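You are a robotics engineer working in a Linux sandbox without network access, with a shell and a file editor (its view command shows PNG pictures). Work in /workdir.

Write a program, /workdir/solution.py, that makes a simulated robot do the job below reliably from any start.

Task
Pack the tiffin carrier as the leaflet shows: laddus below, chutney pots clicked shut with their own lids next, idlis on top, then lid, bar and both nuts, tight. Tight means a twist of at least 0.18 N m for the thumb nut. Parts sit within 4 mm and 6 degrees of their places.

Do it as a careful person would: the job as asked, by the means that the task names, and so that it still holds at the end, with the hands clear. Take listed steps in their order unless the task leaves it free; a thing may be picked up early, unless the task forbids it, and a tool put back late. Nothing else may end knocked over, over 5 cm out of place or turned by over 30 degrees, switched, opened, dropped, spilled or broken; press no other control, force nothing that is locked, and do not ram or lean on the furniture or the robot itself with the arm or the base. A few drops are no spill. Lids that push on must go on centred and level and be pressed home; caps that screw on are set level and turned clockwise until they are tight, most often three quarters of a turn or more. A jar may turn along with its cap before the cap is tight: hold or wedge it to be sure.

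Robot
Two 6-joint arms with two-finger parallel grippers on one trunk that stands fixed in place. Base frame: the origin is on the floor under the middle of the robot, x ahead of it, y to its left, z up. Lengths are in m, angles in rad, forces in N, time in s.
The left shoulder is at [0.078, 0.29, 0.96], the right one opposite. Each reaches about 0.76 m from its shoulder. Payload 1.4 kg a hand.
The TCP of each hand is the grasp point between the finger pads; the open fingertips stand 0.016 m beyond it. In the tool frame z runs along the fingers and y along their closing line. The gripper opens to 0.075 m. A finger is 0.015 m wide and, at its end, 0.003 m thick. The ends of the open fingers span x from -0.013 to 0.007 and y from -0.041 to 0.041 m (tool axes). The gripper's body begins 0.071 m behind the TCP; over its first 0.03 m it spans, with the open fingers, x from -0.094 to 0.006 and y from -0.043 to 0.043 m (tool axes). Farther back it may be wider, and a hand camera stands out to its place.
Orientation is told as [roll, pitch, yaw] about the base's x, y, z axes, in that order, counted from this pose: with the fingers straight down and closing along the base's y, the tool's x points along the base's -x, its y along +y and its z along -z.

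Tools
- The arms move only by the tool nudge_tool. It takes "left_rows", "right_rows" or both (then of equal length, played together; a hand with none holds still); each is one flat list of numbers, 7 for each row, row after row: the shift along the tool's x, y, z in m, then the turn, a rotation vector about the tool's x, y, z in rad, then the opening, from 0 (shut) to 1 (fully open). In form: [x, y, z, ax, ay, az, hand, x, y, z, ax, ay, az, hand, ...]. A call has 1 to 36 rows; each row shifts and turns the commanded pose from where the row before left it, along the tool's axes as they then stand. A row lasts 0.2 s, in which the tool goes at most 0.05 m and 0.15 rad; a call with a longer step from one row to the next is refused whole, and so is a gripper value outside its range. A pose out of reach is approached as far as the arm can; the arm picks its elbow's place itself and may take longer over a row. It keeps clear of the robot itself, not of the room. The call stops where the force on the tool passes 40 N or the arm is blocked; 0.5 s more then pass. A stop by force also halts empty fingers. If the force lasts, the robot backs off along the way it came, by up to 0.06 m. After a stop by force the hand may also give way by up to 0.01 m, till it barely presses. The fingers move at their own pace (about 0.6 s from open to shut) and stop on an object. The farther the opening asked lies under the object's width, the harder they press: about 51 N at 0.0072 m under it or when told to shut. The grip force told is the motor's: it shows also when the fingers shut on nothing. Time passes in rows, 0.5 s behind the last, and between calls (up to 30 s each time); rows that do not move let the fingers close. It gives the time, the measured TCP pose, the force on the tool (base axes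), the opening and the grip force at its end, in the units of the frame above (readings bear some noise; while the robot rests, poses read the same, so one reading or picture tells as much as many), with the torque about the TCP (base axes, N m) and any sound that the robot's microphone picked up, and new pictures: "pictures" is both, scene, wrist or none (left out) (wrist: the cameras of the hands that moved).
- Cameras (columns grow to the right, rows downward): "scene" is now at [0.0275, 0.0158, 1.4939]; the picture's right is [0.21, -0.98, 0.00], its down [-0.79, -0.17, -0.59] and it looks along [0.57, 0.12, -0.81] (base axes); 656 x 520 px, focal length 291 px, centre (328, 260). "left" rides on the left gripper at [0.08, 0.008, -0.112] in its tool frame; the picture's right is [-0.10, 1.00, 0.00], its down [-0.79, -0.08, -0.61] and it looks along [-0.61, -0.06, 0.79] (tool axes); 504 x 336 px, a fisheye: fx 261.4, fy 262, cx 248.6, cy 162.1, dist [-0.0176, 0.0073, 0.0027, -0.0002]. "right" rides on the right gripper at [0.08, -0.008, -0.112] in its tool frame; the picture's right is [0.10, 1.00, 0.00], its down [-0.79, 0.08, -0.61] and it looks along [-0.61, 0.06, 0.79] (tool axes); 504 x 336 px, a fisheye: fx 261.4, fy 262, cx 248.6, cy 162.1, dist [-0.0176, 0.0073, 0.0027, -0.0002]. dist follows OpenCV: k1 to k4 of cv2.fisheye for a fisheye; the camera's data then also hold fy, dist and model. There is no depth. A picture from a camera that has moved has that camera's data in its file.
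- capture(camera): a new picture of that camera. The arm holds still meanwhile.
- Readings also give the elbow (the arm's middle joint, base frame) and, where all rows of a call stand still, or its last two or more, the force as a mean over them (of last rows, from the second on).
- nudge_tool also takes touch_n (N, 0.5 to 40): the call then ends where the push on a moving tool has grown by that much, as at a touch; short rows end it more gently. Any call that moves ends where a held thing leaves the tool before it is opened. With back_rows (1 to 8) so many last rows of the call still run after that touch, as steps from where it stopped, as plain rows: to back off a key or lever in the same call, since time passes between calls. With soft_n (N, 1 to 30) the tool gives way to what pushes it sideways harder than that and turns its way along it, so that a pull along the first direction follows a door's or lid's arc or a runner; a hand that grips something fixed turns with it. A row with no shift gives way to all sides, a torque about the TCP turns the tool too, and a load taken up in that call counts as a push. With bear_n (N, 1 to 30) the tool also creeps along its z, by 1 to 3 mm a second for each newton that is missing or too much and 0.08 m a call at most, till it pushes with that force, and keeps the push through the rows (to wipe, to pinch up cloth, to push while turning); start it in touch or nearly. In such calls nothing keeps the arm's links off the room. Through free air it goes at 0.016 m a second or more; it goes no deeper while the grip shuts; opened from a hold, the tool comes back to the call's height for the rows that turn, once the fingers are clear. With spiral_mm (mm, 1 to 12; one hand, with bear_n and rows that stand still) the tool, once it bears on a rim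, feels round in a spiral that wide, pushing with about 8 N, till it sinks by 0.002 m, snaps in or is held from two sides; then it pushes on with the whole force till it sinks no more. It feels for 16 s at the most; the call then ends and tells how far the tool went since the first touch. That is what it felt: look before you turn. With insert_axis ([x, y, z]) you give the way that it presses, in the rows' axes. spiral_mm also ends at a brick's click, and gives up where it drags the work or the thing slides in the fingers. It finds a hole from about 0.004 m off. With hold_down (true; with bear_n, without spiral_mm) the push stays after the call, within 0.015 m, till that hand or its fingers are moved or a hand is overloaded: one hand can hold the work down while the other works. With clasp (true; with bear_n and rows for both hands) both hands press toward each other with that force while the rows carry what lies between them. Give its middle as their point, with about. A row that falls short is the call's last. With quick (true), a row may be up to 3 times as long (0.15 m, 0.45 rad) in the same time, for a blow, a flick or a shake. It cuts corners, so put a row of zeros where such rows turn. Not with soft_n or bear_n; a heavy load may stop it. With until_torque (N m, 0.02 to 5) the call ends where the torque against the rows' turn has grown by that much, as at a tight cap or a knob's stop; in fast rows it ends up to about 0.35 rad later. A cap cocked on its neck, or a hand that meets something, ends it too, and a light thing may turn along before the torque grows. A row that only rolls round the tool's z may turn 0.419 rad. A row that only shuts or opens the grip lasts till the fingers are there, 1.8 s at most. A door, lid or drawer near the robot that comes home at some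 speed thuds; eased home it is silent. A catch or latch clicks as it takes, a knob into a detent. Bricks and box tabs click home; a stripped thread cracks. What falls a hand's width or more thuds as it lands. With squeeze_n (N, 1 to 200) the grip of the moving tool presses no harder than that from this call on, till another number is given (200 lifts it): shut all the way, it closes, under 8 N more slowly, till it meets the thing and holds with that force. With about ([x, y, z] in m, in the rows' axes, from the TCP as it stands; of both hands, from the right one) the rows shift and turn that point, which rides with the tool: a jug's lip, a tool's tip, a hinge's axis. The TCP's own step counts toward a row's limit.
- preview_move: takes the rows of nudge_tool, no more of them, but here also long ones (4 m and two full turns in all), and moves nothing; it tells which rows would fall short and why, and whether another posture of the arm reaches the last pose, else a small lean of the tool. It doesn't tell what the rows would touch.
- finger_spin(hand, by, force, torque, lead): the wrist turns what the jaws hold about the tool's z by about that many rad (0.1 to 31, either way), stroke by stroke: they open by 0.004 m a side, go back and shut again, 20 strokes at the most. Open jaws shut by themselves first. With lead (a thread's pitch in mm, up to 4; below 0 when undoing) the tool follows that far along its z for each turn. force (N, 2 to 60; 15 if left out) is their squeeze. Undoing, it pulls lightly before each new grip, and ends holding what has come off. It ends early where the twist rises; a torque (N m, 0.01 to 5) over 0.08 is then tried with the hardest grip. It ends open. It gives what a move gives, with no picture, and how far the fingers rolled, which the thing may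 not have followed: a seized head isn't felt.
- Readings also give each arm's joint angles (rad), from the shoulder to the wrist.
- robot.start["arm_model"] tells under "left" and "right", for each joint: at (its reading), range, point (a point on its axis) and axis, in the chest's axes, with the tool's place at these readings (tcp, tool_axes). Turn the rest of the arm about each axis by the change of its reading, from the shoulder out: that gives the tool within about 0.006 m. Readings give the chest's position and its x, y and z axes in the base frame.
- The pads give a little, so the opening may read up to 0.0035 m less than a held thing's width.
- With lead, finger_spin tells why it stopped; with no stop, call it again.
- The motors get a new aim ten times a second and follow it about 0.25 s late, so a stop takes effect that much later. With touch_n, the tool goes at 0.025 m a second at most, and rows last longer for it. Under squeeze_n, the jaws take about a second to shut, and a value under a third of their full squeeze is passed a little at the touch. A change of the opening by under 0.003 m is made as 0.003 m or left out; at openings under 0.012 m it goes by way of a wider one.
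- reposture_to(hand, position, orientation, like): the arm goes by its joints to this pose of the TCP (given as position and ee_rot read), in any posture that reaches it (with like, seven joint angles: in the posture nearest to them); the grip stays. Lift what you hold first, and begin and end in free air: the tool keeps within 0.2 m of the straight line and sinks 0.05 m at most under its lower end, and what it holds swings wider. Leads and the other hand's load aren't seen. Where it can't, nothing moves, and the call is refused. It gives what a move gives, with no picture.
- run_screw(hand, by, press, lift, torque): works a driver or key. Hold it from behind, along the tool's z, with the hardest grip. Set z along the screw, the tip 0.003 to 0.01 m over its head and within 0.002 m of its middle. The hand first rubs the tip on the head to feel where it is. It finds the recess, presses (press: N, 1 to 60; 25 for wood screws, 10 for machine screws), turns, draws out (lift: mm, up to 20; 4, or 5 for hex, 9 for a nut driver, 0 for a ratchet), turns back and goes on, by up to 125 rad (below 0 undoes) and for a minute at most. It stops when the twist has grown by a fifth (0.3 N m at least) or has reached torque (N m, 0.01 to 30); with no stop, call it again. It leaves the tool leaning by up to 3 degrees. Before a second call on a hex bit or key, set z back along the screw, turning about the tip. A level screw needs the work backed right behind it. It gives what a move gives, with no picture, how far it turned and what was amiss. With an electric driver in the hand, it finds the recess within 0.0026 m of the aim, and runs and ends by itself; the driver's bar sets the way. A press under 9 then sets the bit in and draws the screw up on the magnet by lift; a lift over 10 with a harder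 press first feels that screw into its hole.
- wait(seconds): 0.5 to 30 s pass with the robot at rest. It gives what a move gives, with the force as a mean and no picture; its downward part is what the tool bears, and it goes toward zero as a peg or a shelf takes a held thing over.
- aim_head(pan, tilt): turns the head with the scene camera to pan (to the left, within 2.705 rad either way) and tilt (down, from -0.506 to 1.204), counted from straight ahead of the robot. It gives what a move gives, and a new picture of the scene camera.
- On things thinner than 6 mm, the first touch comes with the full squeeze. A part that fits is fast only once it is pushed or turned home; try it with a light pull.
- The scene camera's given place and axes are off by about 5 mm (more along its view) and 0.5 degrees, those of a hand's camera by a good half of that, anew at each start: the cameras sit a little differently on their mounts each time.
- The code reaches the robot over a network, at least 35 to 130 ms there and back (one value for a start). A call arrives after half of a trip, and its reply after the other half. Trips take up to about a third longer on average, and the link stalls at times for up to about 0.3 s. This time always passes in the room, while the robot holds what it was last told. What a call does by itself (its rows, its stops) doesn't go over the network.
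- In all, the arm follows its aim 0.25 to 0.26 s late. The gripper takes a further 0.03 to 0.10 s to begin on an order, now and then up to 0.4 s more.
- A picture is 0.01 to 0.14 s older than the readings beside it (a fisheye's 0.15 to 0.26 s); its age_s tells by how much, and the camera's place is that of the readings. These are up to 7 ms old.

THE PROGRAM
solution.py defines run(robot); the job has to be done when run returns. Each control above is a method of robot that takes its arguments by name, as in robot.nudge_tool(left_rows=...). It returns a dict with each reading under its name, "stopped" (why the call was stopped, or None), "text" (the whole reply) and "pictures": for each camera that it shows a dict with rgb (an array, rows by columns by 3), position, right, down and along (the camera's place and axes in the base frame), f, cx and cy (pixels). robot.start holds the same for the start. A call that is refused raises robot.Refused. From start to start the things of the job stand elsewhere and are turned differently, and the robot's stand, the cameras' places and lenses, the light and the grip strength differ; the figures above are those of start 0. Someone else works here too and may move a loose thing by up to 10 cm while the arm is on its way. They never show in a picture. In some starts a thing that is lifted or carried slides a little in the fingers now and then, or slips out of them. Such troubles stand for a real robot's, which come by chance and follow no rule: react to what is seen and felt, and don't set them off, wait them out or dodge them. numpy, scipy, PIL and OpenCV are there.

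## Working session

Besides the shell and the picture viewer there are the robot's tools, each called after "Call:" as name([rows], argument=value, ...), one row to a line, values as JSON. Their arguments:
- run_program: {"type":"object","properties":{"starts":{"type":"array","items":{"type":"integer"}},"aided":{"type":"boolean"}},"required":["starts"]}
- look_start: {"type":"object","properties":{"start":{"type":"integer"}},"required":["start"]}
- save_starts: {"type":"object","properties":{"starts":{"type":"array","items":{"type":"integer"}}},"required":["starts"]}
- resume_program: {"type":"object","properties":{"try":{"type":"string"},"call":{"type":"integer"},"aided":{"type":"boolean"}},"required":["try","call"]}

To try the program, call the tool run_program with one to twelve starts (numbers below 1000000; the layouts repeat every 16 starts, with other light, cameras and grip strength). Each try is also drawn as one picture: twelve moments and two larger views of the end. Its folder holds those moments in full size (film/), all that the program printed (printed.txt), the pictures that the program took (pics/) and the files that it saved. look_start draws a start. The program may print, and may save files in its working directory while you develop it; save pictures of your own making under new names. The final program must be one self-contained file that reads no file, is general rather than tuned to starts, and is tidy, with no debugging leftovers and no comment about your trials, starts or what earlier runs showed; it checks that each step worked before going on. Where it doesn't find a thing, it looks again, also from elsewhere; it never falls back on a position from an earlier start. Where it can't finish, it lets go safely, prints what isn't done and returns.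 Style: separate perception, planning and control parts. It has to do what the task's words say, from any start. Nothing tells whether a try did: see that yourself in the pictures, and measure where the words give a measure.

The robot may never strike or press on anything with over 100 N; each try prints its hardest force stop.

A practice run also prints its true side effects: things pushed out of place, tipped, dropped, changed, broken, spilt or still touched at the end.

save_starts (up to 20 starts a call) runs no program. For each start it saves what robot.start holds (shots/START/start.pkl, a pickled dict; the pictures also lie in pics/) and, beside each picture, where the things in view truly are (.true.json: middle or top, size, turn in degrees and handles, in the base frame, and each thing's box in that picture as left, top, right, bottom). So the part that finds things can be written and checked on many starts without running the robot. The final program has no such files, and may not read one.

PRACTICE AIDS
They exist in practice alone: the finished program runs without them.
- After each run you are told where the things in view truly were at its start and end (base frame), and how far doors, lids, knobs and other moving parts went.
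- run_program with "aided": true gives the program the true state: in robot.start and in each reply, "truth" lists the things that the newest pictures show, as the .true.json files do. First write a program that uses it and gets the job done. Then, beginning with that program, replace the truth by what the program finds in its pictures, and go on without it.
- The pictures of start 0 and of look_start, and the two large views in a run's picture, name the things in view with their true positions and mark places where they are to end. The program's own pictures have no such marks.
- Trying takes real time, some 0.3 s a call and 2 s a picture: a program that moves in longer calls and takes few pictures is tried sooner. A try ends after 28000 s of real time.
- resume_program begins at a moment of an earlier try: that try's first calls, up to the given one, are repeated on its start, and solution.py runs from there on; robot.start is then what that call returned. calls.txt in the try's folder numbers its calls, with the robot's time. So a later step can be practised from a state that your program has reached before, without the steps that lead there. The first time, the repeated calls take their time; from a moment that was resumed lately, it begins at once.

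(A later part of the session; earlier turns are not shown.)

```bash
cd /workdir && cat solution.py && wc -l src/*.py
```

```text
import sys; sys.path.insert(0, "/workdir/dev")
import harness
def run(robot): harness.main(robot, "steps")
   167 src/a_geometry.py
   221 src/b_arm.py
   298 src/c_parts.py
   239 src/d_picture.py
   405 src/e_world.py
   285 src/f_plan.py
   338 src/g_control.py
   110 src/h_job.py
   228 src/i_steps.py
   257 src/j_pack.py
  2548 total
```

```bash
cd /workdir && cat src/i_steps.py
```

```text
# =====================================================================================
# Handling: picking things up, fitting them, and making good what goes wrong.
# =====================================================================================

ROUGH = Tolerance(0.002, 0.005, 0.03, 0.04)
FAIR = Tolerance(0.0009, 0.0012, 0.025, 0.02)
LOOSE = Tolerance(0.001, 0.0012, 0.04, 0.1)
CLOSE = Tolerance(0.0007, 0.0015, 0.025, 0.008)
CENTRED = Tolerance(0.0005, 0.0015, 0.025, 0.1)
SLIDE = np.array([0.0006, 0.0001, 0.0006, 0.008, 0.015, 0.008])     # of a thing in the fingers, between two looks
SEARCH = [(0.0, 0.0), (0.0, 0.0), *(0.002 * heading(np.arange(4) * np.pi / 2)[:, :2]),
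          *(0.0035 * heading((np.arange(4) + 0.5) * np.pi / 2)[:, :2])]


class Handler(Surveyor):
    def __init__(self, robot):
        super().__init__(robot)
        self.busy = self.hands["right"]     # the hand that is at work
        self.goal = None                    # of what it carries

    def use(self, name):
        """The hand for the next step; the other one makes way."""
        if self.busy.name != name:
            self.busy.come_out()
            self.park(self.busy)
            self.world.loosen(self.world.group(self.frame), on_level(0.002, 0.01))
        self.busy = self.hands[name]
        return self.busy

    # ---- keeping track ----

    def look(self, hand, tries=1):
        """Takes a picture; what is not where it should be is looked for near there."""
        world, load = self.world, hand.held
        if load and load.part.period:
            world.loosen([load], SLIDE, hand.at)
        picture = hand.look(tries)
        if load and load.share < 0.65:
            world.regain(picture, load, 5 * SLIDE, hand.at)
        for thing in world.things:
            if thing.sight == "missed" and not (thing.packed or thing.holder or isinstance(thing.part, Tray)):
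                world.refind(picture, thing)
        return picture

    def locate(self, hand, thing):
        """Looks round for a thing, first from where it would show best if it had stayed put."""
        views = self.planner.poses_facing(hand.name, thing.pose[:3, 3], (0.17, 0.27), hand.opening)
        view = self.planner.clearest(hand.name, views[:30], [thing], hand.opening)
        if view is not None:
            hand.go(view)
            self.look(hand, 3)
            if thing.sight == "seen":
                return
        places = [(thing.pose[:3, 3], 4)] + [(other.pose[:3, 3], 3) for other in (self.trays[hand.name], self.frame)]
        for place, count in places:
            for picture in self.tour(hand, place + 0.02 * EZ, (0.22, 0.36), count):
                if thing.sight == "seen" or self.world.refind(picture, thing, 0.2, place):
                    return
        raise Missing(thing)

    def confirm(self, hand, thing, place):
        """Makes sure that a thing still stands at this place."""
        self.look(hand)
        distance, angle = gap(place, thing.pose)
        if thing.sight == "missed":
            raise Missing(thing)
        if distance > 0.008 or thing.part.period and angle > 0.12:
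            raise Setback(f"the {thing} has been moved")

    def carrier(self):
        return [thing for thing in self.world.things if thing.packed and not thing.covered]

    def hover(self, hand, place, seen=False):
        """Goes to a pose over the carrier, which place() works out, and makes sure that the carrier is there."""
        hand.come_out()
        hand.go(place(), 0.02 if hand.held else 0.028)
        self.look(hand, 2)
        wide = [thing for thing in self.carrier() if thing.part.radius > 0.05]
        if not (seen or any(thing.sight == "seen" for thing in wide)):
            self.locate(hand, max(wide, key=lambda thing: thing.pose[2, 3]))
            hand.go(place(), 0.02)
            self.look(hand, 2)
        hand.way_out = hand.at[2, 3]

    # ---- picking up and putting down ----

    def pick(self, hand, thing, hold, lift):
        place = thing.pose
        hand.come_out()
        hand.opening = thing.opening
        hand.go(shifted(place @ hold, EZ * (lift if thing.packed and not thing.part.period else HOVER)))
        self.confirm(hand, thing, place)
        hand.way_out = hand.at[2, 3]
        hand.straight(shifted(thing.pose @ hold, EZ * 0.001))
        hand.settle(thing.pose @ hold, FAIR, tries=6)
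        self.confirm(hand, thing, place)
        if thing.packed:
            hand.way_out = hand.at[2, 3] + lift
        hand.shut_on(thing, hold)
        hand.come_out()
        self.look(hand, 2)

    def fetch(self, hand, things, goals):
        """Picks up one of these things, unless the hand has one; gives it and its goal."""
        if not hand.held:
            self.pick(hand, *self.planner.best_hold(hand.name, things, goals)[1:], goals[0].lift)
        self.goal = self.planner.best_goal(hand.name, hand.held, goals)
        return hand.held, self.goal

    def approach(self, hand, goal):
        """Carries a thing to above its goal; with a wide one, by way of a pose from which the carrier shows."""
        def place():
            return hand.bringing(goal.above(goal.lift))

        seen = False
        if hand.held.part.radius > 0.05:
            shifts = [r * heading(a) + z * EZ for r, z in ((0.05, 0.005), (0.08, 0.01)) for a in np.arange(12) * np.pi / 6]
            view = self.planner.clearest(hand.name, np.array([shifted(place(), by) for by in shifts]), self.carrier(), hand.width)
            if view is not None:
                hand.go(view, 0.02)
                self.look(hand, 2)
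                seen = any(thing.sight == "seen" for thing in self.carrier())
        self.hover(hand, place, seen)
        hand.settle(place(), ROUGH, hand.held.pose[:3, 3], 4)

    def height(self, thing, goal, points=np.zeros((1, 3))):
        """How high the highest of these points of a thing stands over its place at the goal."""
        return (apply(inverse(goal.pose) @ self.world.where(thing), points) - points)[..., 2].max()

    def enter(self, hand, goal, mouth, holes):
        """Brings the holes of a held part over the rods' tips, which it meets this high over its goal."""
        thing = hand.held
        point, tolerance = apply(thing.pose, holes.mean(0)), CLOSE if thing.part.period else CENTRED
        for x, y in SEARCH:
            aim = goal.moved(pose(p=[x, y, 0]))
            hand.straight(hand.bringing(aim.above(mouth + 0.004)))
            self.look(hand)
            hand.dip_through(hand.bringing(aim.above(mouth)), 0.0035, 0.0085, tolerance, point)
            self.look(hand)
            if self.height(thing, goal, holes) < mouth - 0.004:
                return
            hand.dip(-0.012, point)
        raise Setback(f"the {thing} does not go onto the rods")

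    def lower(self, hand, goal, tolerance, overshoot):
        """Takes a held thing straight down to its goal."""
        thing = hand.held
        hand.straight(hand.bringing(goal.above(0.007)), free=False)
        self.look(hand)
        hand.settle(hand.bringing(goal.above(0.006)), tolerance, thing.pose[:3, 3], 8)
        hand.straight(hand.bringing(goal.above(-overshoot)), 0.004, free=False)

    def leave(self, hand, goal, spread, drop=0.004):
        """Lets go of a thing that is no higher than this over its goal, and looks where it has come to rest."""
        thing = hand.held
        if self.height(thing, goal) > drop:
            raise Setback(f"the {thing} does not go all the way down")
        hand.let_go()
        self.world.put(thing, goal.pose, spread, goal.base)
        self.world.loosen(self.world.group(self.frame), on_level(0.0005, 0.004))
        hand.come_out()
        picture = self.look(hand, 2)
        if thing.share < 0.6:
            self.world.regain(picture, thing, 2.5 * spread)
        if thing.sight != "seen":
            self.locate(hand, thing)

    def approve(self, thing, goal):
        """Counts a thing as packed for good, if it sits at its goal."""
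        off = move_of(inverse(goal.pose) @ thing.pose)
        if np.hypot(*off[:2]) > 0.004 or abs(off[2]) > 0.003 or np.hypot(*off[3:5]) > 0.08:
            raise Setback(f"the {thing} does not sit right")
        thing.done = True

    def set_down(self, hand, goal):
        """Sets what the hand holds on the table or a tray."""
        thing = hand.held
        hand.go(hand.bringing(goal.above(goal.lift)), 0.016)
        self.look(hand, 2)
        hand.way_out = hand.at[2, 3] + 0.02
        self.lower(hand, goal, ROUGH, 0.002)
        hand.let_go()
        self.world.set_down(thing)
        hand.come_out()
        self.locate(hand, thing)

    def put_back(self, hand):
        self.goal = None
        self.set_down(hand, self.planner.best_goal(hand.name, hand.held, [Goal(None, hand.held.home, HOVER)]))

    # ---- setbacks ----

    def recover(self, setback, let_go):
        """Gets the hands into the open, finds again what has gone missing, and puts a load back if told to."""
        hand, goal, missing = self.busy, self.goal, getattr(setback, "thing", None)
        if hand.has_lost_load():
            missing = hand.held
            if goal and goal.base and np.hypot(*(self.world.where(missing) - goal.pose)[:2, 3]) < 0.015:
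                self.world.put(missing, goal.pose, np.array([0.003, 0.003, 0.003, 0.03, 0.03, 0.0]), goal.base)
            else:
                self.world.set_down(missing)
        for each in self.hands.values():
            each.come_out()
        if missing and not missing.holder:
            self.locate(hand, missing)
        elif hand.held and let_go:
            self.put_back(hand)

    def persist(self, step, *arguments, tries=7):
        """Does a step, and tries it again after setbacks; every other time with a fresh hold."""
        setback = None
        for attempt in range(tries):
            try:
                if setback:
                    self.recover(setback, attempt % 2 == 0)
                return step(*arguments)
            except Setback as latest:
                print(latest)
                setback = latest
        raise setback

    def withdraw(self):
        """Puts back what a hand still holds, and parks both hands."""
        self.recover(None, True)
        for hand in (self.busy, self.hands[other_hand(self.busy.name)]):
            self.park(hand)
```

```bash
cd /workdir && cat src/j_pack.py; cat dev/trial.py
```

```text
# =====================================================================================
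# The steps of the leaflet.
# =====================================================================================

SNUG_TWIST, TIGHT_TWIST = 0.12, 0.30
GRIPPING = Tolerance(0.0012, 0.002, 0.04, 0.15)


class Packer(Handler):
    def __init__(self, robot):
        super().__init__(robot)
        self.stack = []         # what has been threaded on the rods
        self.nuts = {}          # by the side of their rod

    def to_do(self, kind, colour=None):
        """The things of a kind that are yet to be packed; one that lies amiss in the carrier comes first."""
        things = [thing for thing in self.world.all(kind) if not thing.done and colour in (None, thing.part.colour)]
        return [thing for thing in things if thing.packed] or things

    def sort_tins(self):
        self.planner.unknown_top = TABLE_Z
        tins = sorted(self.world.all(Tin), key=lambda tin: -self.seat_votes.get(tin, 0.0))
        for tin in tins:
            tin.part = PotTin() if tin is tins[0] else DividedTin()

    def table_edge(self, y):
        """How far ahead the table begins."""
        world, picture = self.world, self.overview()
        first_tray = min(tray.pose[0, 3] for tray in self.trays.values()) - TRAY_HALF_X
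        places, wood, free = world.top_view(picture, "wood", np.array([first_tray - 0.04, y, TABLE_Z]), 0.09)
        wooden = wood.sum(1) > 0.8 * free.sum(1) + 10
        return places[wooden.argmax(), 0, 0] + 0.01 if wooden.any() else first_tray

    def work_spot(self):
        """Where both arms reach over the frame."""
        y = max(apply(self.trays["right"].pose, [-0.13, TRAY_HALF_Y, 0])[1] + 0.085, -0.06)
        spot = np.array([max(self.table_edge(y) + 0.07, 0.27), y, TABLE_Z])
        return flat_pose(*spot, bearing(spot - self.world.arms["right"].kin.shoulder) - np.pi / 2)

    def place_frame(self):
        frame, world, goal = self.frame, self.world, Goal(None, self.work_spot(), 0.03)
        for _ in range(4):
            distance, angle = min((gap(frame.pose @ T, goal.pose) for T in frame.part.turns()), key=lambda g: g[1])
            if distance < 0.015 and angle < 0.15 and not frame.holder:
                return
            hand = self.use(frame.holder or max(HANDS, key=lambda name: self.planner.best_hold(name, [frame], [goal])[0]))
            self.set_down(hand, self.fetch(hand, [frame], [goal])[1])
        raise Setback("the frame does not stay where it is put")

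    def thread(self, name, kind):
        """Puts a tin, the lid or the bar on the rods, down onto what is there."""
        hand, things = self.use(name), self.to_do(kind)
        part = things[0].part
        z = PLATE_H + TIN_STEP * min(len(self.stack), 3) + (LID_EAR_Z if kind is Bar else 0.0)
        mouth, holes = ROD_TOP - part.hole - z, grid([-ROD_X, ROD_X], [0], [part.hole])
        thing, goal = self.fetch(hand, things, [Goal(self.frame, pose(p=EZ * z), mouth + 0.014)])
        self.approach(hand, goal)
        self.enter(hand, goal, mouth, holes)
        self.lower(hand, goal, FAIR, 0.003)
        for covered in self.carrier():
            covered.covered = not covered.part.period
        self.leave(hand, goal, np.array([0.001, 0.001, 0.0015, 0.015, 0.015, 0.012]))
        self.approve(thing, goal)
        self.stack.append(thing)

    def add_food(self, kind):
        """Puts a laddu or an idli into the free quarter of the top tin that is hardest to reach."""
        hand, tin, things = self.use("right"), self.stack[-1], self.to_do(kind)
        part = things[0].part
        taken = [apply(inverse(tin.pose), thing.pose[:3, 3]) for thing in self.world.all(kind) if thing.done]
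        places = [place for place in FOOD_RING * heading((np.arange(4) + 0.5) * np.pi / 2)
                  if not any((np.sign(place[:2]) == np.sign(other[:2])).all() for other in taken)]
        quarters = [[Goal(tin, pose(p=place + EZ * (TIN_FLOOR + drop)), TIN_H + 0.004, 0.5 * drop)
                     for drop in (0.002, 0.005)] for place in places]
        goals = min(quarters, key=lambda goals: self.planner.goal_ease(hand.name, part, goals[1], part.holds(), things).max())
        thing, goal = self.fetch(hand, things, goals)
        self.approach(hand, goal)
        self.lower(hand, goal, LOOSE, 0.0)
        hand.settle(hand.bringing(goal.pose), LOOSE, thing.pose[:3, 3], 3)
        drop = goal.offset[2, 3] - TIN_FLOOR
        rest = goal.moved(pose(p=-EZ * drop))
        self.leave(hand, rest, np.array([0.003, 0.003, 0.001, 0.0, 0.0, 0.0]), drop + 0.003)
        self.approve(thing, rest)

    def add_pot(self, colour):
        hand, tin = self.use("right"), self.stack[-1]
        side = np.sign(tin.pose[1, 0]) * (1 if colour == "green" else -1)
        goals = [Goal(tin, pose(p=[side * SEAT_X, 0, TIN_FLOOR]), TIN_H + 0.008)]
        pot, goal = self.fetch(hand, self.to_do(Pot, colour), goals)
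        self.approach(hand, goal)
        self.lower(hand, goal, FAIR, 0.002)
        self.leave(hand, goal, np.array([0.001, 0.001, 0.001, 0.01, 0.01, 0.0]), 0.002)
        self.approve(pot, goal)

    def close_pot(self, colour):
        """Sets a pot's own lid on it, and presses it till it clicks."""
        hand, (cap,) = self.use("right"), self.to_do(Cap, colour)
        pot = next(pot for pot in self.world.all(Pot) if pot.part.colour == colour)
        if not (hand.clicked and cap.packed):
            hand.clicked = False
            self.set_cap(hand, cap, pot)
            self.click(hand, cap, pot)
        if not hand.clicked:
            raise Setback(f"the {cap} did not click")
        cap.done = True

    def set_cap(self, hand, cap, pot):
        _, goal = self.fetch(hand, [cap], [Goal(pot, pose(p=EZ * (POT_H - CAP_SKIRT)), 0.045)])
        if pot.covered:
            pot.covered = False
            self.world.loosen([pot], on_level(0.0015, 0.0))
        self.approach(hand, goal)
        hand.straight(hand.bringing(goal.above(CAP_SKIRT + 0.004)))
        self.look(hand)
        hand.dip_through(hand.bringing(goal.above(CAP_SKIRT)), 0.0025, 0.0025, CENTRED, cap.pose[:3, 3])
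        pot.covered = True
        self.leave(hand, goal, np.array([0.001, 0.001, 0.002, 0.03, 0.03, 0.0]), CAP_SKIRT + 0.003)

    def click(self, hand, cap, pot):
        """Presses on the middle of a pot's lid with the shut fingers, harder each time."""
        if lean_of(cap.pose) > 0.12:
            raise Setback(f"the {cap} lies askew")
        push = inverse(cap.pose) @ self.planner.best_push(hand.name, apply(cap.pose, EZ * CAP_H), [pot, cap])
        hand.opening = 0.0
        self.hover(hand, lambda: shifted(cap.pose @ push, 0.025 * EZ))
        hand.straight(shifted(cap.pose @ push, 0.004 * EZ))
        hand.settle(shifted(cap.pose @ push, 0.003 * EZ), LOOSE, FINGERTIP[0], 5)
        hand.straight(shifted(cap.pose @ push, -0.002 * EZ), 0.004, free=False)
        for force in (12, 20, 26, 32, 36):
            if not hand.clicked:
                hand.press(force, FINGERTIP[0])
        hand.come_out()
        self.world.loosen([cap], np.array([0.0005, 0.0005, 0.002, 0.02, 0.02, 0.0]))
        self.look(hand, 2)

    # ---- the nuts ----

    def add_nut(self, side):
        """Sets a nut on a rod and starts it on the thread."""
        hand = self.use("right")
        rod = Goal(self.frame, pose(p=[side * ROD_X, 0, ROD_TOP - NUT_SLIDE]), NUT_SLIDE + 0.016)
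        nut, _ = self.fetch(hand, self.to_do(Nut), [rod])
        start, angle = self.planner.stroke(hand.name, rod.pose[:3, 3], inverse(nut.pose), hand.width + nut.part.release)
        goal = Goal(self.frame, inverse(self.frame.pose) @ start, rod.lift)
        self.approach(hand, goal)
        self.enter(hand, goal, NUT_SLIDE, np.zeros((1, 3)))
        self.nuts[side] = nut
        try:
            hand.spin(-angle, nut.pose[:3, 3], 2.0)
        finally:
            hand.let_go()
            self.world.put(nut, rod.above(-PITCH * angle / (2 * np.pi)), np.array([0.0007] * 3 + [0.01, 0.01, 0.0]), self.frame)
            nut.done = True

    def nut_gap(self, nut):
        """How far a nut has yet to go down its rod."""
        return nut.pose[2, 3] - (self.frame.pose[2, 3] + ROD_TOP - NUT_SLIDE - NUT_TRAVEL)

    def reach_round(self, hand, nut, most=np.inf):
        """Brings the open fingers round a nut, ready for a stroke; gives the hand's point on its axis and the angle."""
        hand.relax()
        hand.set_grip(nut.part.width + nut.part.release, hand.squeeze)
        strokes = [(*self.planner.stroke(hand.name, nut.pose[:3, 3], hold, hand.opening, [nut]), hold) for hold in Nut.turning_holds()]
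        start, angle, hold = max(strokes, key=lambda stroke: min(stroke[1], 2.5))
        if angle < 0.5:
            raise Setback("there is no room to turn the nut")
        grip = inverse(nut.pose) @ start @ flat_pose(0, 0, 0, -max(angle - most, 0) / 2) @ hold
        point, place = inverse(hold)[:3, 3], nut.pose
        if np.linalg.norm(apply(hand.at, point) - place[:3, 3]) < 0.012:
            hand.spin(hand_coordinates(place @ grip)[5] - hand_coordinates(hand.at)[5], point)
            hand.relax()
        else:
            self.hover(hand, lambda: shifted(nut.pose @ grip, EZ * HOVER))
        if gap(hand.at, nut.pose @ grip)[0] > 0.003:
            hand.straight(nut.pose @ grip)
        self.world.loosen(self.world.group(self.frame), on_level(0.001, 0.01))
        self.look(hand)
        hand.settle(nut.pose @ grip, GRIPPING, point, 3)
        return point, min(angle, most)

    def pinch_nut(self, hand, nut, squeeze):
        hand.set_grip(0.0, squeeze)
        if not hand.grips(nut.part):
            raise Missing(nut)

    def run_down(self, side, spare):
        """Turns a nut, stroke by stroke, till it bears on the bar or is only a spare distance short of it."""
        if side not in self.nuts or not self.nuts[side].done:
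            self.add_nut(side)
        hand, nut = self.use("right"), self.nuts[side]
        for _ in range(40):
            if self.nut_gap(nut) < spare:
                return
            point, angle = self.reach_round(hand, nut)
            self.pinch_nut(hand, nut, LIGHT_SQUEEZE)
            try:
                hand.spin(-angle, point, until_torque=SNUG_TWIST)
            except Stopped:
                if self.nut_gap(nut) < 0.002:
                    return
            else:
                nut.pose = shifted(nut.pose, -EZ * PITCH * angle / (2 * np.pi))
            self.world.loosen([nut], np.array([0, 0, 0.0002, 0, 0, 0]))
        raise Setback("the nut does not go down its rod")

    def tighten(self, side):
        """Turns a nut in small steps till the twist, beyond that of the empty hand, is well over what is asked."""
        hand, nut = self.use("right"), self.nuts[side]
        for _ in range(8):
            point, angle = self.reach_round(hand, nut, 1.4)
            idle = max(list(hand.wind(point, 0.025, 4))[1:])
            hand.relax()
            self.pinch_nut(hand, nut, FULL_SQUEEZE)
            for twist in hand.wind(point, 0.025, int(angle / 0.025) - 4):
                print("twist %.2f %.2f" % (twist, idle), "%.3f" % hand_coordinates(hand.at)[5])
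                if twist - idle > TIGHT_TWIST:
                    hand.relax()
                    hand.set_grip(nut.part.width + nut.part.release)
                    return
        raise Setback("the nut does not get tight")

    def steps(self):
        """What is to be done, in the order of the leaflet: a name, a method and its arguments."""
        colours = ("green", "red")
        return ([("finding the trays and the frame", self.find_layout)]
                + [(f"finding the parts on the {side}", self.survey, side) for side in ("right", "left")]
                + [("telling the tins apart", self.sort_tins), ("setting the frame ready", self.place_frame),
                   ("the bottom tin", self.thread, "left", DividedTin)]
                + [(f"laddu {count}", self.add_food, Laddu) for count in range(1, 5)]
                + [("the pot tin", self.thread, "left", PotTin)]
                + [(f"the {colour} pot", self.add_pot, colour) for colour in colours]
                + [(f"the {colour} pot's lid", self.close_pot, colour) for colour in colours]
                + [("the top tin", self.thread, "left", DividedTin)]
                + [(f"idli {count}", self.add_food, Idli) for count in range(1, 5)]
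                + [("the lid", self.thread, "left", Lid), ("the bar", self.thread, "right", Bar)]
                + [("putting on a nut", self.run_down, side, 0.001) for side in (1, -1)]
                + [("running a nut down", self.run_down, side, -0.002) for side in (-1, 1)]
                + [("tightening a nut", self.tighten, side) for side in (1, -1, 1)])


def run(robot):
    packer = Packer(robot)
    steps = packer.steps()
    try:
        while steps:
            packer.persist(*steps[0][1:])
            steps.pop(0)
        print("the tiffin carrier is packed")
    except Setback:
        print("not done: " + ", ".join(name for name, *_ in steps))
    finally:
        try:
            packer.persist(packer.withdraw, tries=3)
        except Setback:
            print("the hands could not be parked")
from harness import *
import harness
def show(job):
    for t in job.world.things: say('  ', t, mm(job.world.where(t)[:3, 3]), '%.1f' % np.degrees(yaw_of(t.pose)), '%.2f' % job.seat_votes.get(t, 0))
def rel(job, thing, goal): return mm(move_of(inverse(goal.pose) @ job.world.where(thing)))
def true_stack(job):
    T = harness.R.seen; f = [x for x in T if x['name'] == 'tiffin frame']
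    if not f: return ''
    F = flat_pose(*f[0]['centre'][:2], .74, np.radians(f[0]['yaw'])); out = ['frame %s %s|' % (mm(F[:2, 3]), f[0]['yaw'])]
    for x in T:
        p = apply(inverse(F), x['centre'])
        if np.hypot(*p[:2]) < .085 and x is not f[0]: out.append('%s(%.0f,%.0f,z%.0f%s%s)' % (x['name'].split()[-1], *(p[:2] * 1e3), (x['foot_top_z'][0] - .74) * 1e3, ',y%.0f' % wrap(x['yaw'] - f[0]['yaw'], 180) if x['size'][0] > .1 or 'nut' in x['name'] else '', ',t%s' % x['tilt'] if x['tilt'] else ''))
    return ' '.join(out)
def steps(job, tag, upto=99):
    try:
        for i, (name, step, *args) in enumerate(job.steps()):
            if i > (-1 if tag is None else tag) and i <= upto:
                say('STEP', i, name); job.persist(step, *args); checkpoint(job, i); say('TRUE', true_stack(job))
        if upto == 99: print('ALL DONE')
    except Setback: print('GAVE UP at', name)
    if upto == 99: job.persist(job.withdraw, tries=3); job.overview()
    print(true_stack(job))
```

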